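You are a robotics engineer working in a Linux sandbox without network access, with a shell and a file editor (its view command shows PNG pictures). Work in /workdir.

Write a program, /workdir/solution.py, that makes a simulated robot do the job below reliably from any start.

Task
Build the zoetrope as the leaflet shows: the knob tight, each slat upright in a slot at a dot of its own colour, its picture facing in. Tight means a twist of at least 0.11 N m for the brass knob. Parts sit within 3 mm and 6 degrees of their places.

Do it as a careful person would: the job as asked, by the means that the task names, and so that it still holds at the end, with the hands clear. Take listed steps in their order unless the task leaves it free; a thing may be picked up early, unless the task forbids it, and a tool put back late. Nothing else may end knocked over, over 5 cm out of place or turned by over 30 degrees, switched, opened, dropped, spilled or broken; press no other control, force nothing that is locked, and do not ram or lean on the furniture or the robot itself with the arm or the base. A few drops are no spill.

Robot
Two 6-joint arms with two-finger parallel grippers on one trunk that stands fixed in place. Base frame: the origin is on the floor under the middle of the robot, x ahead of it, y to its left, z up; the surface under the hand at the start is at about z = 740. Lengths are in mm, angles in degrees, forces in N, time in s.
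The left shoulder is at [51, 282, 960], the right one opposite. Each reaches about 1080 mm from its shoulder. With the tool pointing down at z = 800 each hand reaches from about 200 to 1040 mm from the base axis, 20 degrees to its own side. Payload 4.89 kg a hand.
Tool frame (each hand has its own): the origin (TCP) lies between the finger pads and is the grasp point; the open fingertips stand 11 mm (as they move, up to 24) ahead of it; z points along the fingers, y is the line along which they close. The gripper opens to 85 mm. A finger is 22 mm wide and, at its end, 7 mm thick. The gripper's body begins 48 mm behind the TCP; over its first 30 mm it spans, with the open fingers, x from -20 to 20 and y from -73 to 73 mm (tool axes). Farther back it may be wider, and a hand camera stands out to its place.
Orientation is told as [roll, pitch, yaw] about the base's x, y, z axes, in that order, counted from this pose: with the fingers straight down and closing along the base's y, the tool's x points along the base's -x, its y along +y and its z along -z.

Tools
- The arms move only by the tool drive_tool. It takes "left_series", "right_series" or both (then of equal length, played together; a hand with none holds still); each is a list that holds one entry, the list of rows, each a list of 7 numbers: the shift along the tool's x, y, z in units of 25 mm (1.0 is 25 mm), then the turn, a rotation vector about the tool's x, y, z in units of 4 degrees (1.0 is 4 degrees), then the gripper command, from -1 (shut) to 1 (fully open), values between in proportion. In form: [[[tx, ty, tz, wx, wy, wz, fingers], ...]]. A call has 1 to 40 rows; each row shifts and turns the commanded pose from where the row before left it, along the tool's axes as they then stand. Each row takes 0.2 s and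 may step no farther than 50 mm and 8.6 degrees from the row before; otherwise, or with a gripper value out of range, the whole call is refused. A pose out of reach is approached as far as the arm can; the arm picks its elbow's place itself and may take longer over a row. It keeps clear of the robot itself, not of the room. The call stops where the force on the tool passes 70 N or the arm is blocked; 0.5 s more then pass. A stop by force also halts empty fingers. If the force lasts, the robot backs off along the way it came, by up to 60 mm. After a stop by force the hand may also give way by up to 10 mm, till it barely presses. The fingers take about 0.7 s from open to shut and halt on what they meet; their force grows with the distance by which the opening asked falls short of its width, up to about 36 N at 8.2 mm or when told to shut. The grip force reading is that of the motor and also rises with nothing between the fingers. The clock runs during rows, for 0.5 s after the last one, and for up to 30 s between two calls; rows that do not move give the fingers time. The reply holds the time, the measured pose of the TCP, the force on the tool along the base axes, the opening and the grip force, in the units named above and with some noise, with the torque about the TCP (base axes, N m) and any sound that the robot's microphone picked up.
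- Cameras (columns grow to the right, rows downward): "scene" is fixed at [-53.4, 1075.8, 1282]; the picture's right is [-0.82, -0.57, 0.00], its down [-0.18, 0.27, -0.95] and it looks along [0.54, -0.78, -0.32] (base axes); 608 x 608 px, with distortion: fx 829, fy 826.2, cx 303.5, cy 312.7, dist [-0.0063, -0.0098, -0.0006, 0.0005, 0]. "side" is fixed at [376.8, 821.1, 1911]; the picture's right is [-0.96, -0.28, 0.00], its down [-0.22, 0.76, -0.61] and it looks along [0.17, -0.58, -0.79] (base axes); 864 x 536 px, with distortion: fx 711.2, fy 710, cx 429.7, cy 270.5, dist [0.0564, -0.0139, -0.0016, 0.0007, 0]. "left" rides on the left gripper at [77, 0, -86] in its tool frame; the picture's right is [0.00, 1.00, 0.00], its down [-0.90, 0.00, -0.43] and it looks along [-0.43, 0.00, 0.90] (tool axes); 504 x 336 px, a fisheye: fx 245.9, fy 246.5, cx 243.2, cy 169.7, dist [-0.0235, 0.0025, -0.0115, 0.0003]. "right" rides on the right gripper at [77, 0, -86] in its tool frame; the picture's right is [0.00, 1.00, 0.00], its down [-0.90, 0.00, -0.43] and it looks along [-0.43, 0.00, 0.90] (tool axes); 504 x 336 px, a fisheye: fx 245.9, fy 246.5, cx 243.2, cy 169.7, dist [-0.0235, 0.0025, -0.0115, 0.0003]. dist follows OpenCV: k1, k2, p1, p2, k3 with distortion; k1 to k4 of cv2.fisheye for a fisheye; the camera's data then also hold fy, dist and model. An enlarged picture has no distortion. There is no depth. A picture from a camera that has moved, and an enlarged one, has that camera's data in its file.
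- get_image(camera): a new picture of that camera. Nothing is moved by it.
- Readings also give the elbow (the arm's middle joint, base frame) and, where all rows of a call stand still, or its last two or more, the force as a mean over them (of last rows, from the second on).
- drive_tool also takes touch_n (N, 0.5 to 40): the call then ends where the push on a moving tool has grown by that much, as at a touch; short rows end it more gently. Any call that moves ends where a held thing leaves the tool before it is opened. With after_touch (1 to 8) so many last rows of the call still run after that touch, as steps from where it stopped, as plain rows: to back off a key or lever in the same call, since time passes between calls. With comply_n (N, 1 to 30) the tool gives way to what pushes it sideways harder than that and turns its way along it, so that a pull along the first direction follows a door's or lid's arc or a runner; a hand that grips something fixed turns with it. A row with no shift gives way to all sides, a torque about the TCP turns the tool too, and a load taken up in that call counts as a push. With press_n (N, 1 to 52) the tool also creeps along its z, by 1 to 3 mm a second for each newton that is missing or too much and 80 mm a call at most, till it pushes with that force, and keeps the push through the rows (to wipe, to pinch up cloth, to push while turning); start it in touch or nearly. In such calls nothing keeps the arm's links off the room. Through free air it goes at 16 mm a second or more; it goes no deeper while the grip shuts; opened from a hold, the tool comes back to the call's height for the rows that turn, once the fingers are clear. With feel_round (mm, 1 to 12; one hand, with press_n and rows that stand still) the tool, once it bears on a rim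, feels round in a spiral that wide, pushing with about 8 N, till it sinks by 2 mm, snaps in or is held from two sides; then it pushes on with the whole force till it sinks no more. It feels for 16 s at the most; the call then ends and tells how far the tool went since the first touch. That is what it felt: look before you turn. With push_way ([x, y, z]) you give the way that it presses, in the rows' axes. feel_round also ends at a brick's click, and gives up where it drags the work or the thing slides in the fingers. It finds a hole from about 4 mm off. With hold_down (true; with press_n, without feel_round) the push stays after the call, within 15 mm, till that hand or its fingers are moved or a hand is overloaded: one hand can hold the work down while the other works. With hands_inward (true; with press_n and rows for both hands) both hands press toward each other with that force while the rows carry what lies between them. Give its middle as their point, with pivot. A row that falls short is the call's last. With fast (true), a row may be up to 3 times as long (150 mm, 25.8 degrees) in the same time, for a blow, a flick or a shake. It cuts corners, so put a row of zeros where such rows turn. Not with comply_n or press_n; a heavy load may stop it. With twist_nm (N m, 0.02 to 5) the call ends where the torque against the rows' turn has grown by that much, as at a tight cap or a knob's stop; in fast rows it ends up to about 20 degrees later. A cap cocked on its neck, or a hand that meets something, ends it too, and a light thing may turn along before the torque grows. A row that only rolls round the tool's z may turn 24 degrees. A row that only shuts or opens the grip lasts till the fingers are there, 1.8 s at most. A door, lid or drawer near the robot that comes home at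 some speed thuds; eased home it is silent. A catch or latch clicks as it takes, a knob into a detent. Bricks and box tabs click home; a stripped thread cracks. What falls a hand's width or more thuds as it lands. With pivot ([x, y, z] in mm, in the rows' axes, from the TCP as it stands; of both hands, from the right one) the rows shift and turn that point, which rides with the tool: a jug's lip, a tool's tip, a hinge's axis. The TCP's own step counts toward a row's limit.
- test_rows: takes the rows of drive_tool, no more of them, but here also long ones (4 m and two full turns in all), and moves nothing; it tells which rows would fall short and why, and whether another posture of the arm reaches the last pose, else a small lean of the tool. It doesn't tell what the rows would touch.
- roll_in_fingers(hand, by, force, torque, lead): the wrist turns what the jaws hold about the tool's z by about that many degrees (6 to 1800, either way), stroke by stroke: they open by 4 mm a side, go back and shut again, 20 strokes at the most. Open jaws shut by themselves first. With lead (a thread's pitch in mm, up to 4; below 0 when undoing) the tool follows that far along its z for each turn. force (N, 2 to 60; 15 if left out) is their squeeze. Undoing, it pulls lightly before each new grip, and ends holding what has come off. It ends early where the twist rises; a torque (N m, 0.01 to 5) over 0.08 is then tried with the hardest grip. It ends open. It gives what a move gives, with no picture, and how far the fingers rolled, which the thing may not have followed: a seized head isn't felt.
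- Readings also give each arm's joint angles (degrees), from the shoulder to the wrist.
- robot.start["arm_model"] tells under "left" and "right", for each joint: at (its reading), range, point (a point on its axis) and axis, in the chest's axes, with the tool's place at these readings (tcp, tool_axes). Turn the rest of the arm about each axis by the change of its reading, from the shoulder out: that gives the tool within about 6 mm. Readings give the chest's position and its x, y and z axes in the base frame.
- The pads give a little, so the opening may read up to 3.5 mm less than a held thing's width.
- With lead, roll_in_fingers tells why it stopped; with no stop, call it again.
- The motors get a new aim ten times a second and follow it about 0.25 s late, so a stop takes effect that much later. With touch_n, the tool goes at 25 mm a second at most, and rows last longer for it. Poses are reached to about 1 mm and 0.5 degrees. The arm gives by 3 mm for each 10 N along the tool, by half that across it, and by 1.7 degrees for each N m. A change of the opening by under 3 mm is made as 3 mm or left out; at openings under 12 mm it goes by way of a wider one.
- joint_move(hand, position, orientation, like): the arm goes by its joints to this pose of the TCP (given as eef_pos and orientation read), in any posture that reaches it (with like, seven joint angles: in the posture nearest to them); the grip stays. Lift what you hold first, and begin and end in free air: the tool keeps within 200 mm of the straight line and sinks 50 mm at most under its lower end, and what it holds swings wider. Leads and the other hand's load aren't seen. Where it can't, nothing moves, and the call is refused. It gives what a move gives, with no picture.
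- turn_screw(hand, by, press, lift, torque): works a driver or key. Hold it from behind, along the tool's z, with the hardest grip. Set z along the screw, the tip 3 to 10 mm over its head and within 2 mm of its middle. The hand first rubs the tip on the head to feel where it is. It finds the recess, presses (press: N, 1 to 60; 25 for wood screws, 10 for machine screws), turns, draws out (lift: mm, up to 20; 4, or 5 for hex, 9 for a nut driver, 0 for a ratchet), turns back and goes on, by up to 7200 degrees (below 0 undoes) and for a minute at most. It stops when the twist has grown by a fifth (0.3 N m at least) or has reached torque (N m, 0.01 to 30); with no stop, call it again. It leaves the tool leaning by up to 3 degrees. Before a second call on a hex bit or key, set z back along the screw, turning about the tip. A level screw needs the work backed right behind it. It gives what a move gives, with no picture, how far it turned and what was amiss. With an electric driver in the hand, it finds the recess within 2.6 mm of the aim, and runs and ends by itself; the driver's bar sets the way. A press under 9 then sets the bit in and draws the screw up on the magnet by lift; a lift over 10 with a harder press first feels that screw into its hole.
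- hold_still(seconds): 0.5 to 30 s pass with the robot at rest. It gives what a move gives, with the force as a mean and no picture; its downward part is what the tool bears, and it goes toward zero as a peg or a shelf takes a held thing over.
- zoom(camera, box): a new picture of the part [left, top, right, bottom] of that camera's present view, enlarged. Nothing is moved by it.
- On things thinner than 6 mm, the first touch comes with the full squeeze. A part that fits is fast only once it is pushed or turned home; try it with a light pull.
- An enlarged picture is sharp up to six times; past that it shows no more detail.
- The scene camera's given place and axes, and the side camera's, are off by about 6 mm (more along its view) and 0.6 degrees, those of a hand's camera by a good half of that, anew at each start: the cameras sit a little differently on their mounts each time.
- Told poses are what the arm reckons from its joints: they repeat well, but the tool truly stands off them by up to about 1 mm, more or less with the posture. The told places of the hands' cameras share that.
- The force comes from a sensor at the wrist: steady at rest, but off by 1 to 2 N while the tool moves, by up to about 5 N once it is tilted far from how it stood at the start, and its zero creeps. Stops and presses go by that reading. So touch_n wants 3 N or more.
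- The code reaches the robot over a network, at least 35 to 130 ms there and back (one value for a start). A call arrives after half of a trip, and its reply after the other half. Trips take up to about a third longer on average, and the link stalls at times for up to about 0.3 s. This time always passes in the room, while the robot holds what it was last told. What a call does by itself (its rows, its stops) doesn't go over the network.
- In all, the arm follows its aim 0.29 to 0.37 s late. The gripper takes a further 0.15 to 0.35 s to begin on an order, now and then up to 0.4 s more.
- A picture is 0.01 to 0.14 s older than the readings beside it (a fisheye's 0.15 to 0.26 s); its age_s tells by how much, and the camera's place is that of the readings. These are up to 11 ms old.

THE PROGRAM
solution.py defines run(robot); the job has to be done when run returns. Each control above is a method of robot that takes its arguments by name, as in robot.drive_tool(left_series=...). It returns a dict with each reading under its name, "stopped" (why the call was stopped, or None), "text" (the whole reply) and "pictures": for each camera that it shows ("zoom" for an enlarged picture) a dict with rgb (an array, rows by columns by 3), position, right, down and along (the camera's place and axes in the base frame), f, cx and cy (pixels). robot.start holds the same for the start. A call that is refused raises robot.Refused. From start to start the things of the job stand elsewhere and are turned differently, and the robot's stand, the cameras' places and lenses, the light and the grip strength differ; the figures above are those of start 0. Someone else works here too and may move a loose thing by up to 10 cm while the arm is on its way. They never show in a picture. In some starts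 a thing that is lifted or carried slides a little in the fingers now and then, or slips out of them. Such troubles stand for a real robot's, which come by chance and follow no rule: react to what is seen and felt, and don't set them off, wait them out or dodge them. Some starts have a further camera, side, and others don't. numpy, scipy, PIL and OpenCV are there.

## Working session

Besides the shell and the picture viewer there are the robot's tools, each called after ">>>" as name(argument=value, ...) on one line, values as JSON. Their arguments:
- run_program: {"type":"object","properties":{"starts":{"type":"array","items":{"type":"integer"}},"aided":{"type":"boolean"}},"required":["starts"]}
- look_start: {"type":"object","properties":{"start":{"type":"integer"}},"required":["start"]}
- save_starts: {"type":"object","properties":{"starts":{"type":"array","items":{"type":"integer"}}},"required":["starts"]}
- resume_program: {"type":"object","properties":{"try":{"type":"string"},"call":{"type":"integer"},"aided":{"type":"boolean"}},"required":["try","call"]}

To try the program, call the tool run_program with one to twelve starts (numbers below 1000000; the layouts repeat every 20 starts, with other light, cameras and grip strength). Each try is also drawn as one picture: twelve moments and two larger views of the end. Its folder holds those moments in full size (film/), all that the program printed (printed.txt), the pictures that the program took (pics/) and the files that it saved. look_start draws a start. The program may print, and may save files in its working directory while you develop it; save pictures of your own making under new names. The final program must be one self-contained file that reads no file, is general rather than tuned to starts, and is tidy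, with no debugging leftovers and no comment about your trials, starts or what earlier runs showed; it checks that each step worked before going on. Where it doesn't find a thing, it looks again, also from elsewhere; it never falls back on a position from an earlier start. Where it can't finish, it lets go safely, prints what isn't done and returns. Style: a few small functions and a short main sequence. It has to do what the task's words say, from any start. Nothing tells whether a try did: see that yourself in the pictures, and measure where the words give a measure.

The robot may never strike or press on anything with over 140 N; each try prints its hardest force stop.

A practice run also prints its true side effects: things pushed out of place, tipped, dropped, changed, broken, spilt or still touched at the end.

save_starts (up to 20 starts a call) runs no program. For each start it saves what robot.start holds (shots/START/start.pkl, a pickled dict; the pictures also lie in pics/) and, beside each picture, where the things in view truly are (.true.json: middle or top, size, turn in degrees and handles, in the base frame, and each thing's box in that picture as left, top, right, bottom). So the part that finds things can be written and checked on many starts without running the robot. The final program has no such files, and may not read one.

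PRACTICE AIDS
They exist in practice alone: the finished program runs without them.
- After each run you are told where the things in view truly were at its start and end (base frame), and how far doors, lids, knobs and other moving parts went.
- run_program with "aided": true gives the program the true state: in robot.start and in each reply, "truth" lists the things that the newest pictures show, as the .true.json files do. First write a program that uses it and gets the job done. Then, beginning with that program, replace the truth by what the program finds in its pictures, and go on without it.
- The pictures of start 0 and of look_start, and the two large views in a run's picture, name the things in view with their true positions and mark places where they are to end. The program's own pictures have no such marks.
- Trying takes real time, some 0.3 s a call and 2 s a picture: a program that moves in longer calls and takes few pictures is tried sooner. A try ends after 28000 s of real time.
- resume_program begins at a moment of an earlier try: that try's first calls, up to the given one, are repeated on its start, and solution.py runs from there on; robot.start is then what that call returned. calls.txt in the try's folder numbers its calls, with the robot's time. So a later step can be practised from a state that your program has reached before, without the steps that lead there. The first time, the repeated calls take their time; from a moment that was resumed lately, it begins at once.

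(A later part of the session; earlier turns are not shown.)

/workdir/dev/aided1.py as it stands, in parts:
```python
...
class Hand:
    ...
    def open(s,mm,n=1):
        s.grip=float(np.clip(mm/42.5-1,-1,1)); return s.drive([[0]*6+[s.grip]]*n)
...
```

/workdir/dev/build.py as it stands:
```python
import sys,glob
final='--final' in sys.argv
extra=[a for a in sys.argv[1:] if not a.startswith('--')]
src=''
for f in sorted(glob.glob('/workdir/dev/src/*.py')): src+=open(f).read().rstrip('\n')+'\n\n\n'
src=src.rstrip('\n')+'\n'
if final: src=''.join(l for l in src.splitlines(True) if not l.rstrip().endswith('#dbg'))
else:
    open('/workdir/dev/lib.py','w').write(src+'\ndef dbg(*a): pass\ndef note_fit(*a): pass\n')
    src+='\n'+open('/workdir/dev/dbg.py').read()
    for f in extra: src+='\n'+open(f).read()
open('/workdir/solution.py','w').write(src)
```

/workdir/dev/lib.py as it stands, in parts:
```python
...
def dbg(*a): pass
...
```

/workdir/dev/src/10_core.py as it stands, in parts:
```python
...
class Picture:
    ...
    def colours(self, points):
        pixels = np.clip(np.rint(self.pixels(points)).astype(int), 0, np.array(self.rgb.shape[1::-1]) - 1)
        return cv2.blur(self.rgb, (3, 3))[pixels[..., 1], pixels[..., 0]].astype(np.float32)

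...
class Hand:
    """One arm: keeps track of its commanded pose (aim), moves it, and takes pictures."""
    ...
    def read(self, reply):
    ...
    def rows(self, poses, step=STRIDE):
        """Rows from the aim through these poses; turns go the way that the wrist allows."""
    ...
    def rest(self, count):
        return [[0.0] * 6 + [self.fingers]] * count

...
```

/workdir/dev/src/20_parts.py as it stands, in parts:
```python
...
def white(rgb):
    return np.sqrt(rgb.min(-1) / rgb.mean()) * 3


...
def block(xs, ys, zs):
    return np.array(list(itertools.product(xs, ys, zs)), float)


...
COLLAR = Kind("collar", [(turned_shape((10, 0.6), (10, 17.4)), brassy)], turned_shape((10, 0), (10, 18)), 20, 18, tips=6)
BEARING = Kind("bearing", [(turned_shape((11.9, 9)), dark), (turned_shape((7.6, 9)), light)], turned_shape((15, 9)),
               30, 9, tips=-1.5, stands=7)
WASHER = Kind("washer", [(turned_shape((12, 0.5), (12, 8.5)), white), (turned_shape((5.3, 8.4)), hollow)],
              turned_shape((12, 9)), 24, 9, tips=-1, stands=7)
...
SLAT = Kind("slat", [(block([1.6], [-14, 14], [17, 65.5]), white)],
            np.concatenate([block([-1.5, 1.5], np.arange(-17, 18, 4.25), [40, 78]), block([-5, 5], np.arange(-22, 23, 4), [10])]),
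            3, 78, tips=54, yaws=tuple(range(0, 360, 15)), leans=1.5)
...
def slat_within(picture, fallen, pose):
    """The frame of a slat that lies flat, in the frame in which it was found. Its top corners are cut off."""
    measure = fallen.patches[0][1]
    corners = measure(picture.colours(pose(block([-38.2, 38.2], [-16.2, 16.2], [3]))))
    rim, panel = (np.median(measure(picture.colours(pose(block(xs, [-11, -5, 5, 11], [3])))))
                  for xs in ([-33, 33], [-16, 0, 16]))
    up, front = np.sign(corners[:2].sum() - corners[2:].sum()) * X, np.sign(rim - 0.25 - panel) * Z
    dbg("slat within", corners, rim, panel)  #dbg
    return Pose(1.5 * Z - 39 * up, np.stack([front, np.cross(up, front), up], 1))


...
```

```bash
cd /workdir && python - <<'E'
p='dev/src/20_parts.py'; s=open(p).read()
old=s[s.index('    measure = fallen.patches[0][1]'):s.index('    dbg("slat within"')]
new='''    corners = fallen.patches[0][1](picture.colours(pose(block([-38.2, 38.2], [-16.2, 16.2], [3]))))
    rim, panel = (np.median(white(picture.colours(pose(block(xs, [-11, -5, 5, 11], [3]))))) for xs in ([-33, 33], [-16, 0, 16]))
    up, front = np.sign(corners[:2].sum() - corners[2:].sum()) * X, np.sign(panel - 1.15 * rim) * Z
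'''
open(p,'w').write(s.replace(old,new))
E
cat > dev/t_inject.py <<'E'
# dev only: lets go of things on purpose to exercise the recovery
_drive=Hand.drive; _INJ=dict(rng=None,part=None,left=None,n=0)
P_RING,P_SLAT=0.12,0.17
def _inject(self,rows,**o):
    I=_INJ
    if I['rng'] is None: I['rng']=np.random.default_rng(int(abs(self.robot.start['pictures']['left']['position'][0]*1000+self.robot.start['pictures']['left']['f']*977)))
    if self.held is not None and self.held is not I['part']:
        I['part']=self.held; k=self.held.kind
        p=P_SLAT if k is SLAT else P_RING if k in (COLLAR,BEARING,WASHER) else 0
        I['left']=int(I['rng'].integers(5,34)) if I['rng'].random()<p else None
    if self.held is not None and I['left'] is not None and not o:
        if I['left']<len(rows):
            k=I['left']; I['left']=None
            if k: _drive(self,rows[:k])
            w=self.held.kind.width; dbg('INJECT drop',self.held,self.pose.place)
            self.robot.drive_tool(**{self.side+'_series':[[[0.0]*6+[(w+8)/42.5-1]]]})
            return _drive(self,self.rest(5))
        I['left']-=len(rows)
    return _drive(self,rows,**o)
Hand.drive=_inject
E
python dev/build.py dev/t_inject.py && python -c "import solution" && rm -f debug.txt
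```

```text
(no output)
```

>>> run_program(starts=[36,32,38,29], aided=true)

```text
start 36: the program ran to its end; ended at 724 s after 332 calls; force stops 0; side effects: none; picture: runs/019_start36/film.png
truly, at the start (base frame, mm): brass collar middle [507.0, 157.0, 750.0], turned 86.0 degrees; ball bearing middle [625.0, 100.0, 760.0], turned -90.0 degrees; ball bearing middle [625.0, 162.0, 760.0], turned -90.0 degrees; thick nylon washer middle [625.0, 222.0, 760.0], turned -90.0 degrees; black drum disc middle [777.0, -411.0, 772.0], turned 157.0 degrees; red slat middle [855.0, 111.0, 788.0], turned -90.0 degrees; orange slat middle [625.0, -262.0, 788.0], turned -90.0 degrees; yellow slat middle [765.0, 177.0, 788.0], turned -90.0 degrees; green slat middle [625.0, -460.0, 788.0], turned -90.0 degrees; blue slat middle [855.0, 243.0, 788.0], turned -90.0 degrees; purple slat middle [765.0, 45.0, 788.0], turned -90.0 degrees; red slat middle [625.0, -328.0, 788.0], turned -90.0 degrees; orange slat middle [765.0, 243.0, 788.0], turned -90.0 degrees; yellow slat middle [855.0, 177.0, 788.0], turned -90.0 degrees; green slat middle [765.0, 111.0, 788.0], turned -90.0 degrees; blue slat middle [855.0, 45.0, 788.0], turned -90.0 degrees
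truly, at the end (base frame, mm): brass collar middle [741.0, -110.0, 784.0], turned 126.0 degrees; ball bearing middle [741.0, -110.0, 797.0], turned -105.0 degrees; ball bearing middle [611.0, 148.0, 757.0], turned -86.0 degrees; thick nylon washer middle [625.0, 222.0, 760.0], turned -90.0 degrees; black drum disc middle [740.0, -110.0, 812.0], turned 180.0 degrees; red slat middle [855.0, 111.0, 788.0], turned -90.0 degrees; orange slat middle [625.0, -262.0, 788.0], turned -90.0 degrees; yellow slat middle [765.0, 177.0, 788.0], turned -90.0 degrees; green slat middle [625.0, -460.0, 788.0], turned -90.0 degrees; blue slat middle [855.0, 243.0, 788.0], turned -90.0 degrees; purple slat middle [765.0, 45.0, 788.0], turned -90.0 degrees; red slat middle [625.0, -328.0, 788.0], turned -90.0 degrees; orange slat middle [765.0, 243.0, 788.0], turned -90.0 degrees; yellow slat middle [855.0, 177.0, 788.0], turned -90.0 degrees; green slat middle [765.0, 111.0, 788.0], turned -90.0 degrees; blue slat middle [855.0, 45.0, 788.0], turned -90.0 degrees
Checking whether it fell on to the spindle: the bearing slipped out of the fingers
Not done: the bearing is not where it was seen, so the later steps were left out

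start 32: the program ran to its end; ended at 1513 s after 655 calls; force stops 0; side effects: none; picture: runs/019_start32/film.png
truly, at the start (base frame, mm): brass collar middle [837.0, 138.0, 758.0], turned 166.0 degrees; ball bearing middle [675.0, 250.0, 760.0], turned -90.0 degrees; ball bearing middle [675.0, 312.0, 760.0], turned -90.0 degrees; thick nylon washer middle [675.0, 372.0, 760.0], turned -90.0 degrees; black drum disc middle [912.0, -248.0, 771.0], turned -1.0 degrees; red slat middle [905.0, 261.0, 788.0], turned -90.0 degrees; orange slat middle [675.0, -112.0, 788.0], turned -90.0 degrees; yellow slat middle [815.0, 327.0, 788.0], turned -90.0 degrees; green slat middle [675.0, -310.0, 788.0], turned -90.0 degrees; blue slat middle [905.0, 393.0, 788.0], turned -90.0 degrees; purple slat middle [815.0, 195.0, 788.0], turned -90.0 degrees; red slat middle [675.0, -178.0, 788.0], turned -90.0 degrees; orange slat middle [815.0, 393.0, 788.0], turned -90.0 degrees; yellow slat middle [905.0, 327.0, 788.0], turned -90.0 degrees; green slat middle [815.0, 261.0, 788.0], turned -90.0 degrees; blue slat middle [905.0, 195.0, 788.0], turned -90.0 degrees
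truly, at the end (base frame, mm): brass collar middle [790.0, 40.0, 784.0], turned -106.0 degrees; ball bearing middle [790.0, 40.0, 797.0], turned -106.0 degrees; ball bearing middle [790.0, 40.0, 828.0], turned -106.0 degrees; thick nylon washer middle [790.0, 40.0, 837.0], turned -108.0 degrees; black drum disc middle [790.0, 40.0, 812.0], turned -165.0 degrees; red slat middle [771.0, 114.0, 841.0], turned 15.0 degrees; orange slat middle [770.0, -35.0, 840.0], turned 165.0 degrees; yellow slat middle [734.0, -16.0, 840.0], turned 135.0 degrees; green slat middle [716.0, 20.0, 841.0], turned 105.0 degrees; blue slat middle [715.0, 60.0, 841.0], turned 75.0 degrees; purple slat middle [844.0, -14.0, 841.0], turned -135.0 degrees; red slat middle [810.0, -37.0, 841.0], turned -165.0 degrees; orange slat middle [815.0, 393.0, 788.0], turned -90.0 degrees; yellow slat middle [905.0, 327.0, 788.0], turned -90.0 degrees; green slat middle [864.0, 60.0, 841.0], turned -75.0 degrees; blue slat middle [866.0, 20.0, 841.0], turned -105.0 degrees
The zoetrope is built.

start 38: the program ran to its end; ended at 2175 s after 978 calls; force stops 0; side effects: none; picture: runs/019_start38/film.png
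truly, at the start (base frame, mm): brass collar middle [763.0, 189.0, 758.0], turned 63.0 degrees; ball bearing middle [575.0, 200.0, 760.0], turned -90.0 degrees; ball bearing middle [575.0, 262.0, 760.0], turned -90.0 degrees; thick nylon washer middle [575.0, 322.0, 760.0], turned -90.0 degrees; black drum disc middle [728.0, -333.0, 770.0], turned -21.0 degrees; red slat middle [805.0, 211.0, 788.0], turned -90.0 degrees; orange slat middle [575.0, -162.0, 788.0], turned -90.0 degrees; yellow slat middle [715.0, 277.0, 788.0], turned -90.0 degrees; green slat middle [575.0, -360.0, 788.0], turned -90.0 degrees; blue slat middle [805.0, 343.0, 788.0], turned -90.0 degrees; purple slat middle [715.0, 145.0, 788.0], turned -90.0 degrees; red slat middle [575.0, -228.0, 788.0], turned -90.0 degrees; orange slat middle [715.0, 343.0, 788.0], turned -90.0 degrees; yellow slat middle [805.0, 277.0, 788.0], turned -90.0 degrees; green slat middle [715.0, 211.0, 788.0], turned -90.0 degrees; blue slat middle [805.0, 145.0, 788.0], turned -90.0 degrees
truly, at the end (base frame, mm): brass collar middle [690.0, -10.0, 784.0], turned 36.0 degrees; ball bearing middle [690.0, -10.0, 797.0], turned -121.0 degrees; ball bearing middle [690.0, -10.0, 828.0], turned -122.0 degrees; thick nylon washer middle [690.0, -10.0, 837.0], turned -125.0 degrees; black drum disc middle [690.0, -10.0, 812.0], turned -19.0 degrees; red slat middle [775.0, 106.0, 756.0], turned 21.0 degrees; orange slat middle [750.0, 42.0, 841.0], turned -49.0 degrees; yellow slat middle [715.0, 277.0, 788.0], turned -90.0 degrees; green slat middle [575.0, -360.0, 788.0], turned -91.0 degrees; blue slat middle [741.0, -69.0, 841.0], turned -139.0 degrees; purple slat middle [676.0, 65.0, 841.0], turned 11.0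 degrees; red slat middle [715.0, 62.0, 841.0], turned -19.0 degrees; orange slat middle [631.0, -60.0, 841.0], turned 131.0 degrees; yellow slat middle [767.0, 5.0, 841.0], turned -79.0 degrees; green slat middle [764.0, -35.0, 841.0], turned -109.0 degrees; blue slat middle [780.0, 131.0, 757.0], turned 21.0 degrees
Checking whether it fell on to the spindle: the knob slipped out of the fingers
Leaving a slot for later: the left hand has no way to take the red slat
The zoetrope is built.

start 29: the program ran to its end; ended at 1954 s after 943 calls; force stops 0; side effects: none; picture: runs/019_start29/film.png
truly, at the start (base frame, mm): brass collar middle [664.0, 279.0, 758.0], turned -115.0 degrees; ball bearing middle [475.0, 150.0, 760.0], turned -90.0 degrees; ball bearing middle [475.0, 212.0, 760.0], turned -90.0 degrees; thick nylon washer middle [475.0, 272.0, 760.0], turned -90.0 degrees; black drum disc middle [664.0, -277.0, 772.0], turned 96.0 degrees; red slat middle [705.0, 161.0, 788.0], turned -90.0 degrees; orange slat middle [475.0, -212.0, 788.0], turned -90.0 degrees; yellow slat middle [615.0, 227.0, 788.0], turned -90.0 degrees; green slat middle [475.0, -410.0, 788.0], turned -90.0 degrees; blue slat middle [705.0, 293.0, 788.0], turned -90.0 degrees; purple slat middle [615.0, 95.0, 788.0], turned -90.0 degrees; red slat middle [475.0, -278.0, 788.0], turned -90.0 degrees; orange slat middle [615.0, 293.0, 788.0], turned -90.0 degrees; yellow slat middle [705.0, 227.0, 788.0], turned -90.0 degrees; green slat middle [615.0, 161.0, 788.0], turned -90.0 degrees; blue slat middle [705.0, 95.0, 788.0], turned -90.0 degrees
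truly, at the end (base frame, mm): brass collar middle [590.0, -60.0, 784.0], turned -139.0 degrees; ball bearing middle [590.0, -60.0, 828.0], turned -107.0 degrees; ball bearing middle [590.0, -60.0, 797.0], turned -75.0 degrees; thick nylon washer middle [590.0, -59.0, 837.0], turned -77.0 degrees; black drum disc middle [590.0, -60.0, 812.0], turned 103.0 degrees; red slat middle [664.0, -42.0, 840.0], turned -77.0 degrees; orange slat middle [663.0, -81.0, 841.0], turned -107.0 degrees; yellow slat middle [643.0, -115.0, 841.0], turned -137.0 degrees; green slat middle [572.0, 16.0, 840.0], turned 13.0 degrees; blue slat middle [568.0, -134.0, 841.0], turned 163.0 degrees; purple slat middle [559.0, -31.0, 803.0], turned 137.0 degrees; red slat middle [514.0, -78.0, 841.0], turned 103.0 degrees; orange slat middle [657.0, 99.0, 766.0], turned 11.0 degrees; yellow slat middle [537.0, -3.0, 841.0], turned 43.0 degrees; green slat middle [608.0, -134.0, 841.0], turned -167.0 degrees; blue slat middle [612.0, 15.0, 840.0], turned -17.0 degrees
Checking whether it fell on to the spindle: the washer slipped out of the fingers
Not done: a purple slat is not in its slot
```

```bash
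cd /workdir; f(){ grep -v '   \. \|   pic' runs/019_start$1/debug.txt; }; f 32 | grep -E 'slat at|INJECT|TROUBLE|sunk|twists|felt|pressed' | cut -c1-150 | head -80
```

```text
237.5 sunk collar (0.0, 0.0, 0) 74.59 of 74.0 moved [-0.74 -0.3 ]
253.9 felt top -0.09
300.9 sunk bearing (0.0, 0.0, 0) 13.15 of 63.0 moved [-0.12  0.25]
313.4 felt top 46.31
316.6 pressed bearing -0.39 [-8.7  3.8 33.2]
377.1 sunk disc (0.0, 0.0, 0) 53.83 of 59.0 moved [0.03 0.42]
391.2 felt top 0.48
446.0 sunk bearing (0.0, 0.0, 0) 13.7 of 33.0 moved [-0.56  0.13]
458.4 felt top 15.31
461.8 pressed bearing -0.69 [-9.3  3.9 51.1]
511.2 sunk washer (0.0, 0.0, 0) 21.18 of 24.0 moved [-0.27 -0.16]
523.9 felt top -0.39
568.8 sunk knob (0.0, 0.0, 0) 4.12 of 9 moved [0.04 0.46]
751.9 twists -0.02 [0.19]
763.5 felt top -2.19
774.7 slat at 0.8 [ 3.63 -0.16  0.  ] 0.53
776.8 slat at 0.85 [ 3.73 -0.05  0.03] 0.98
786.2 slat at 0.35 [-0.83  5.26 -0.01] 0.88
827.7 sunk yellow slat (0.0, 0.0, 0) 13.0 of 18 moved [0.18 0.07]
842.6 slat at 0.38 [-1.72 -0.96  0.04] 1.85
912.9 sunk green slat (0.0, 0.0, 0) 13.3 of 18 moved [0.13 0.3 ]
926.9 slat at 0.67 [ 1.34  8.29 -0.01] 1.56
936.3 slat at 0.32 [-2.08 -0.28 -0.01] 1.33
963.9 INJECT drop purple slat [ 674.8 -244.6  974. ]
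967.4 TROUBLE insert_slat the slat slipped out of the fingers
975.8 slat at 0.71 [0.71 0.25 0.02] 2.15
985.3 slat at 0.66 [ 4.84 -2.58 -0.01] 1.49
987.3 slat at 0.73 [3.17 8.69 0.03] 2.15
996.7 slat at 0.68 [ 4.56 -3.64 -0.  ] 1.32
998.7 slat at 0.41 [ 4.55  6.86 -0.01] 1.38
1039.0 sunk green slat (0.0, 0.0, 0) 14.3 of 18 moved [ 0.14 -0.15]
1045.9 slat at 0.33 [-1.09  5.19 -0.01] 0.65
1085.1 sunk blue slat (0.0, 0.0, 0) 14.2 of 18 moved [0.21 0.44]
1092.8 slat at 0.39 [ 5.34 -4.85  0.  ] 0.94
1131.4 sunk purple slat (0.0, 0.0, 0) 14.3 of 18 moved [ 0.49 -0.29]
1145.0 slat at 0.42 [ 4.34  6.36 -0.  ] 0.35
1145.0 slat at 0.49 [ 5.02  5.93 -0.  ] 1.79
1145.0 slat at 1.0 [-2.28 -0.44  0.01] 3.04
1145.0 slat at 1.0 [-0.69 -0.31  0.02] 0.33
1145.0 slat at 0.33 [-1.86  0.19  0.01] 1.33
1145.0 slat at 0.33 [-2.01 -2.8  -0.01] 0.61
1145.0 slat at 0.34 [-2.87 -1.93  0.02] 0.81
1145.0 slat at 0.6 [ 3.08 -5.52 -0.  ] 2.76
1145.0 slat at 0.8 [3.73 0.83 0.02] 0.13
1145.0 slat at 1.0 [0.14 0.31 0.02] 0.3
1145.0 slat at 0.73 [-0.45 -0.3  -0.04] 0.91
1145.0 slat at 0.98 [-3.61  0.3   0.05] 1.25
1152.1 slat at 0.4 [-2.52  0.74  0.01] 1.07
1152.1 slat at 0.82 [3.64 7.59 0.01] 0.78
1152.1 slat at 1.0 [-2.09 -0.49  0.03] 3.09
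1152.1 slat at 1.0 [-0.54 -0.27  0.03] 0.27
1152.1 slat at 0.44 [ 4.24 -7.06  0.01] 0.93
1152.1 slat at 0.42 [4.47 5.69 0.02] 0.81
1152.1 slat at 0.37 [-1.89 -0.53  0.01] 2.1
1152.1 slat at 0.41 [4.64 6.96 0.01] 1.21
1152.1 slat at 0.41 [ 5.19 -7.57  0.  ] 1.47
1152.1 slat at 1.0 [-0.02  0.28  0.02] 0.28
1152.1 slat at 1.0 [-2.51  0.08  0.02] 3.46
1152.1 slat at 1.0 [-2.4  -0.12  0.02] 3.54
1159.4 slat at 0.41 [4.52 6.24 0.01] 0.67
1229.0 sunk red slat (0.0, 0.0, 0) 13.7 of 18 moved [0.62 0.41]
1243.1 slat at 0.47 [3.74 5.68 0.01] 3.98
1287.5 sunk blue slat (0.0, 0.0, 0) 14.4 of 18 moved [-0.28 -0.04]
1368.0 slat at 0.72 [ 3.97 -5.56  0.01] 1.32
1377.4 slat at 0.37 [-1.06  1.03  0.  ] 1.84
1418.8 sunk red slat (0.0, 0.0, 0) 14.3 of 18 moved [-0.15 -0.22]
1432.4 slat at 0.84 [ 3.85 -1.66  0.03] 1.8
1434.5 slat at 0.93 [ 4.33  0.41 -0.  ] 2.1
1434.5 slat at 0.44 [ -2.06 -10.01  -0.  ] 1.28
1434.5 slat at 1.0 [0.03 0.42 0.03] 0.39
1434.5 slat at 1.0 [-0.18  0.04  0.01] 0.61
1434.5 slat at 1.0 [-0.05  0.06  0.02] 1.07
1434.5 slat at 0.75 [ 3.78 -3.18  0.  ] 0.47
1434.5 slat at 0.81 [-4.06  0.07  0.07] 0.33
1434.5 slat at 0.85 [ 3.86 -1.55  0.03] 0.88
1434.5 slat at 0.69 [ 3.52 -6.94  0.02] 1.47
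1434.5 slat at 0.94 [ 3.92 -1.12 -0.01] 2.12
1434.5 slat at 1.0 [ 1.26 -0.41  0.04] 2.37
1434.5 slat at 1.0 [-0.07 -0.37  0.03] 0.45
1441.7 slat at 0.89 [ 3.74  0.04 -0.02] 0.96
```

```bash
cd /workdir && f(){ grep -v '   \. \|   pic' runs/019_start$1/debug.txt; }; f 36 | grep -v '^     .*slat' | grep -v 'HELD lifted\|HELD gripped\|spindle' | sed -n '9,200p' | cut -c1-170
```

```text
77.8 confirm bearing [625.99 162.61 755.75] 1.0
118.9 measure bearing [624.93 162.22 756.  ] tilt 0.0 yaw 0.17 [1. 1. 1. 1. 1. 1. 1. 1. 1.] [-1.63 -1.    1.12  0.05  0.15 -0.27]
127.0 confirm disc [ 779.38 -408.85  761.86] 1.0
166.1 measure disc [ 777.29 -409.62  757.87] tilt 5.06 yaw 7.0 [1.   1.   1.   1.   1.   0.96 1.   1.   0.97] [-0.56 -0.24  3.34  0.44 -0.03  0.23]
179.6 confirm collar [499.21 157.41 746.76] 0.85
187.2 measure collar [498.19 157.54 749.71] tilt 90.0 yaw -4.19 [0.82 0.83] [0. 0. 0. 0. 0. 0.]
187.2 take collar room 11.82 yaw -4.19
201.7 before closing [-0.92  0.38  0.  ] 0.8
215.7 HELD check brass collar off [2.15 0.42 0.49] tilt 179 gap 20.1
222.5 sunk collar (0.0, 0.0, 0) 16.31 of 16 moved [ 0.87 -1.07]
239.5 felt top 0.1
248.6 confirm bearing [625.15 162.4  755.  ] 1.0
256.1 measure bearing [624.96 162.26 756.03] tilt 0.0 yaw 0.51 [1. 1.] [0. 0. 0. 0. 0. 0.]
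256.1 take bearing room 11.46 yaw -44.49
267.9 before closing [0.11 0.03 0.  ] 1.0
274.2 INJECT drop bearing [623.8 162.  840.3]
292.4 felt top -3.6
301.1 confirm bearing [625.24 100.4  755.21] 1.0
308.7 measure bearing [624.98 100.04 755.75] tilt 0.0 yaw 0.01 [1. 1.] [0. 0. 0. 0. 0. 0.]
308.7 take bearing room 11.96 yaw -14.99
321.3 before closing [0.39 0.22 0.  ] 1.0
333.1 HELD check ball bearing off [ 0.67  0.27 -0.25] tilt 0 gap 28.8
339.5 sunk bearing (0.0, 0.0, 0) 13.64 of 63.0 moved [0.18 0.2 ]
351.9 felt top 46.4
355.1 pressed bearing 0.1 [-8.   4.4 44. ]
370.1 confirm disc [ 777.36 -409.61  757.92] 1.0
377.2 measure disc [ 777.15 -409.48  757.83] tilt 5.15 yaw 7.01 [1. 1.] [0. 0. 0. 0. 0. 0.]
377.2 take disc room 11.96 yaw -7.97
389.3 before closing [ 0.15 -0.   -0.  ] 0.86
401.6 HELD check black drum disc off [ 0.47 -0.54  0.64] tilt 0 gap 42.5
416.2 sunk disc (0.0, 0.0, 0) 55.35 of 59.0 moved [-0.49 -0.48]
430.7 felt top 0.07
477.2 survey 
     bearing [609. 146. 756.] 0 
     washer [624. 222. 756.] 0 
     knob [684. 129. 749.] 0
477.2 strays 
     bearing [610. 146. 751.] 0 
     bearing [592. 131. 778.] 0 
     bearing [615.  83. 778.] 0
504.0 confirm bearing [608.86 146.99 755.93] 0.8
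525.4 TROUBLE thread the bearing is not where it was seen
534.5 confirm bearing [610.34 146.7  752.11] 0.72
555.9 TROUBLE thread the bearing is not where it was seen
565.0 confirm bearing [600.24 145.4  775.65] 0.67
585.0 TROUBLE thread the bearing is not where it was seen
593.9 confirm bearing [607.23  98.19 788.9 ] 0.5
593.9 TROUBLE thread the bearing is not where it was seen
633.1 survey 
     bearing [610. 145. 756.] 0 
     washer [624. 221. 756.] 0 
     knob [683. 129. 749.] 0
633.1 strays 
     bearing [611. 148. 751.] 0 
     bearing [620.  94. 778.] 0 
     bearing [617. 125. 808.] 0
659.0 confirm bearing [608.73 147.07 756.06] 0.83
680.3 TROUBLE thread the bearing is not where it was seen
689.5 confirm bearing [610.42 146.96 752.39] 0.75
710.9 TROUBLE thread the bearing is not where it was seen
719.9 confirm bearing [607.52  99.13 789.53] 0.52
719.9 TROUBLE thread the bearing is not where it was seen
```

```bash
cd /workdir && grep -n 'take knob' runs/019_start38/debug.txt; awk '/take knob/{c++} c==1' runs/019_start38/debug.txt | head -22 | cut -c1-330; f(){ grep -v '   \. \|   pic' runs/019_start$1/debug.txt; }; f 38 | awk '/take knob/{c++} c>=1' | grep -v '^     .*slat\|slat at\|HELD lifted\|HELD gripped\|spindle\|^[0-9.]* disc\|confirm' | cut -c1-150 | head -120
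```

```text
315:522.6 take knob room 11.9 yaw -0.52
394:626.7 take knob room 11.89 yaw -0.63
522.6 take knob room 11.9 yaw -0.52
524.2    . l 1 rows  [622.3, 250.1, 921.2] [-0.2, -0.1, -44.7] gap 42.1 F [-0.4, 0.4, 0.3] T [-0.03, -0.05, 0.0]  
525.2    . l 1 rows  [622.3, 250.1, 921.1] [-0.2, -0.1, -44.7] gap 42.1 F [-0.6, 0.2, 0.4] T [0.0, -0.09, 0.02]  
528.6    . l 13 rows  [654.4, 218.3, 884.7] [0.1, 0.0, -0.5] gap 42.1 F [0.0, -0.2, 0.8] T [0.05, 0.0, 0.0]  
532.8    . l 17 rows {'touch_n': 5.0} [654.6, 218.3, 800.2] [0.1, -0.1, -0.5] gap 42.1 F [-0.4, 0.0, 0.4] T [0.03, -0.05, 0.02]  
535.4    . l 9 rows {'touch_n': 5.0} [654.5, 218.5, 774.8] [0.1, 0.0, -0.5] gap 42.1 F [-0.1, -0.1, 0.8] T [0.01, -0.03, 0.01]  
535.4    pic 61 look<still_there<grab<take<bring_to_spindle
535.4 before closing [0.16 0.33 0.  ] 0.9
537.9    . l 1 rows  [654.5, 218.5, 774.9] [0.1, 0.0, -0.5] gap 28.9 F [-0.2, 0.0, 1.2] T [0.0, -0.05, 0.01]  
538.9    . l 1 rows  [654.5, 218.5, 774.9] [0.0, 0.0, -0.5] gap 28.9 F [-0.1, 0.2, 0.8] T [-0.04, -0.02, 0.0]  
541.0    . l 6 rows  [654.2, 218.3, 792.5] [0.1, 0.0, -0.5] gap 28.9 F [0.2, 0.4, -0.7] T [-0.03, 0.03, -0.02]  
542.5    . l 7 rows  [654.0, 218.6, 920.9] [0.0, -0.1, -0.5] gap 0.0 F [0.3, 0.1, -0.2] T [0.02, 0.03, -0.03] stopped in row 4 (left hand): the held thing left the tool; the commanded pose is now the measured one 
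544.5    . l 6 rows  [654.1, 218.5, 951.1] [0.1, 0.0, -0.5] gap 0.0 F [0.0, 0.5, 0.2] T [-0.03, 0.01, -0.03]  
547.5    . l 11 rows  [691.4, -10.5, 903.3] [0.0, 0.1, -24.1] gap 0.0 F [-0.3, 0.4, 0.7] T [-0.01, -0.05, 0.01]  
548.5    . l 1 rows  [691.4, -10.5, 903.3] [0.0, 0.1, -24.1] gap 0.0 F [-0.2, 0.0, 0.6] T [0.04, -0.03, 0.01]  
549.5    . l 1 rows  [691.4, -10.5, 903.3] [0.0, 0.1, -24.1] gap 0.0 F [-0.6, 0.1, 0.6] T [0.04, -0.09, 0.01]  
552.1    . l 9 rows {'touch_n': 5.0} [691.3, -10.5, 877.8] [0.0, 0.1, -24.1] gap 0.0 F [-0.3, -0.4, 0.7] T [0.09, -0.03, 0.0]  
552.1 felt top -4.62
553.9    . l 5 rows  [691.2, -10.8, 897.7] [0.0, 0.1, -24.1] gap 0.0 F [-0.1, -0.5, -0.6] T [0.08, -0.01, -0.01]  
553.9 TROUBLE set_knob the knob is not on the spindle
555.9    . l 1 rows  [691.2, -10.8, 897.7] [0.0, 0.1, -24.1] gap 84.6 F [-0.3, -0.4, -1.0] T [0.09, -0.04, -0.01]  
556.8    . l 1 rows  [691.2, -10.8, 897.7] [0.0, 0.1, -24.1] gap 84.6 F [-0.1, -0.1, -0.8] T [0.03, 0.0, -0.01]  
522.6 take knob room 11.9 yaw -0.52
535.4 before closing [0.16 0.33 0.  ] 0.9
552.1 felt top -4.62
595.6 survey 
     knob [660. 212. 749.] 0
595.6 strays 
     knob [663. 213. 744.] 0 
     knob [641. 207. 771.] 0 
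     knob [617. 202. 801.] 0
626.7 measure knob [659.97 211.99 749.42] tilt 0.0 yaw -0.63 [0.91 0.98] [0. 0. 0. 0. 0. 0.]
626.7 take knob room 11.89 yaw -0.63
639.8 before closing [-0.2  0.1  0. ] 0.95
656.9 sunk knob (0.0, 0.0, 0) 3.3 of 9 moved [0.41 0.21]
701.2 rolled 600.0 7.12 None
747.9 rolled 1200.0 5.02 None
795.0 rolled 1800.0 3.12 None
837.5 rolled 2150.0 2.42 the twist at the wrist rose to the torque asked for
850.3 twists 0.0 [0.08 0.05 0.06 0.18 0.15 0.23]
862.1 felt top -1.82
882.3 measure red slat [ 574.96 -228.34  748.95] tilt 0.11 yaw 179.76 [0.91 1.  ] [0. 0. 0. 0. 0. 0.]
882.3 take red slat room 10.39 yaw -90.24
907.9 HELD check red slat off [0.29 0.45 0.22] tilt 0 gap 2.7
912.7 sunk red slat (0.0, 0.0, 0) 1.6 of 18 moved [ 2.12 -1.23]
921.7 sunk red slat (-2.2, 0.0, 0) 13.8 of 18 moved [0.85 0.41]
926.3 PLACED red slat off [ 0.62 -1.63 -0.42] tilt 2
938.0 measure orange slat [ 574.84 -162.44  749.39] tilt 0.06 yaw 179.95 [1. 1.] [0. 0. 0. 0. 0. 0.]
938.0 take orange slat room 10.72 yaw 89.95
963.3 HELD check orange slat off [-0.73 -0.55  0.72] tilt 0 gap 2.7
970.0 sunk orange slat (0.0, 0.0, 0) 13.8 of 18 moved [0.26 0.85]
974.6 PLACED orange slat off [-1.32 -0.87 -0.42] tilt 0
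994.2 measure yellow slat [805.56 276.98 750.63] tilt 0.1 yaw -179.84 [1. 1.] [0. 0. 0. 0. 0. 0.]
994.2 take yellow slat room 10.51 yaw -89.84
1017.9 HELD check yellow slat off [0.89 0.08 0.52] tilt 0 gap 2.7
1024.7 sunk yellow slat (0.0, 0.0, 0) 13.5 of 18 moved [ 1.02 -0.3 ]
1029.2 PLACED yellow slat off [-1.93 -0.23 -0.42] tilt 2
1041.3 measure green slat [715.7  210.77 750.22] tilt 0.18 yaw 179.79 [1. 1.] [0. 0. 0. 0. 0. 0.]
1041.3 take green slat room 10.6 yaw -90.21
1064.9 HELD check green slat off [ 0.95 -0.04  0.13] tilt 0 gap 2.7
1071.8 sunk green slat (0.0, 0.0, 0) 13.6 of 18 moved [0.1  0.21]
1076.5 PLACED green slat off [-1.25 -0.7  -0.42] tilt 2
1088.9 measure blue slat [805.51 145.05 750.84] tilt 0.17 yaw -179.91 [1. 1.] [0. 0. 0. 0. 0. 0.]
1088.9 take blue slat room 10.68 yaw -89.91
1107.3 INJECT drop blue slat [789.4  74.2 975.1]
1110.9 TROUBLE insert_slat the slat slipped out of the fingers
1124.3 measure blue slat [805.95 343.02 749.89] tilt 0.21 yaw 179.98 [1. 1.] [0. 0. 0. 0. 0. 0.]
1124.3 take blue slat room 10.57 yaw 89.98
1141.3 INJECT drop blue slat [805.2 342.9 846.2]
1155.8 TROUBLE insert_slat the blue slat did not go into its place
1183.0 measure blue slat [805.45 342.67 750.92] tilt 0.35 yaw -179.26 [1. 1.] [0. 0. 0. 0. 0. 0.]
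1183.0 take blue slat room 10.56 yaw 90.74
1208.2 HELD check blue slat off [-0.24  0.68  0.92] tilt 0 gap 2.7
1213.2 sunk blue slat (0.0, 0.0, 0) 2.8 of 18 moved [0.87 0.66]
1222.5 sunk blue slat (-2.2, 0.0, 0) 13.4 of 18 moved [0.52 0.41]
1227.0 PLACED blue slat off [-0.62  0.76 -0.42] tilt 3
1246.1 measure purple slat [ 574.81 -294.49  749.83] tilt 0.08 yaw 179.95 [1. 1.] [0. 0. 0. 0. 0. 0.]
1246.1 take purple slat room 10.49 yaw 89.95
1271.7 HELD check purple slat off [-51.81 226.    72.63] tilt 0 gap 2.7
1278.2 sunk purple slat (0.0, 0.0, 0) 13.4 of 18 moved [0.53 0.37]
1282.8 PLACED purple slat off [226.21 -53.16 -53.42] tilt 0
1300.7 measure red slat [805.57 210.98 750.61] tilt 0.2 yaw -179.99 [1. 1.] [0. 0. 0. 0. 0. 0.]
1300.7 take red slat room 10.4 yaw 90.01
1321.7 TROUBLE insert_slat the slat slipped out of the fingers
1362.8 survey 
1362.8 strays 
1412.3 measure red slat [776.55 105.59 754.83] tilt 18.38 yaw 111.16 [0.66 0.98] [0. 0. 0. 0. 0. 0.]
1415.6 slat within [0.75 0.77 0.68 0.45] 2.4358344 2.4333322
1415.6 take red slat room -24.69 yaw 111.12
1415.6 TROUBLE insert_slat the left hand has no way to take the red slat
1432.5 TROUBLE insert_slat the red slat is not where it was seen
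1471.3 survey 
1471.3 strays 
1520.7 measure red slat [776.5  105.53 754.92] tilt 18.33 yaw 111.16 [0.68 0.98] [0. 0. 0. 0. 0. 0.]
1524.1 slat within [0.76 0.75 0.7  0.39] 2.426539 2.435102
1524.1 take red slat room -24.48 yaw 111.11
1524.1 TROUBLE insert_slat the left hand has no way to take the red slat
1564.4 survey 
1564.4 strays 
1614.1 measure red slat [776.37 105.61 755.19] tilt 18.37 yaw 111.15 [0.69 0.98] [0. 0. 0. 0. 0. 0.]
1617.4 slat within [0.75 0.76 0.64 0.43] 2.4348137 2.4446442
1617.4 take red slat room -24.66 yaw 111.1
1617.4 TROUBLE insert_slat the left hand has no way to take the red slat
1635.3 TROUBLE insert_slat the red slat is not where it was seen
1674.8 survey 
1674.8 strays 
1724.2 measure red slat [776.72 105.38 754.46] tilt 18.27 yaw 111.08 [0.66 0.98] [0. 0. 0. 0. 0. 0.]
1727.6 slat within [0.76 0.78 0.69 0.54] 2.4291544 2.430519
1727.6 take red slat room -24.46 yaw 111.07
1727.6 TROUBLE insert_slat the left hand has no way to take the red slat
1740.0 measure orange slat [715.81 343.13 750.22] tilt 0.22 yaw -179.98 [1. 1.] [0. 0. 0. 0. 0. 0.]
1740.0 take orange slat room 10.58 yaw 90.02
1759.3 TROUBLE insert_slat the slat slipped out of the fingers
1775.1 TROUBLE insert_slat the orange slat is not where it was seen
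1816.0 survey 
1816.0 strays 
1863.6 measure orange slat [710.27 346.   745.74] tilt 4.27 yaw -178.31 [0.62 0.81] [0. 0. 0. 0. 0. 0.]
1863.6 take orange slat room 10.55 yaw 91.61
1891.8 HELD check orange slat off [0.55 0.12 4.24] tilt 3 gap 2.7
1898.2 sunk orange slat (0.0, 0.0, 0) 8.98 of 18 moved [ 0.9  -0.68]
1902.8 PLACED orange slat off [-0.34  0.82 -0.42] tilt 0
1924.9 measure green slat [ 574.49 -360.39  750.3 ] tilt 0.03 yaw 179.85 [1.   0.99] [0. 0. 0. 0. 0. 0.]
1924.9 take green slat room 10.64 yaw -90.15
1942.5 INJECT drop green slat [ 574.5 -360.8  974.7]
1946.4 TROUBLE insert_slat the slat slipped out of the fingers
1990.3 survey 
1990.3 strays 
2067.6 survey 
2067.6 strays 
2118.9 measure purple slat [715.64 144.71 750.54] tilt 0.21 yaw 179.97 [1. 1.] [0. 0. 0. 0. 0. 0.]
2118.9 take purple slat room 10.7 yaw -90.03
2144.4 HELD check purple slat off [ 1.25  0.14 -0.08] tilt 0 gap 2.7
2151.3 sunk purple slat (0.0, 0.0, 0) 13.8 of 18 moved [0.4 0.3]
2155.8 PLACED purple slat off [ 1.01 -0.11 -0.42] tilt 3
```

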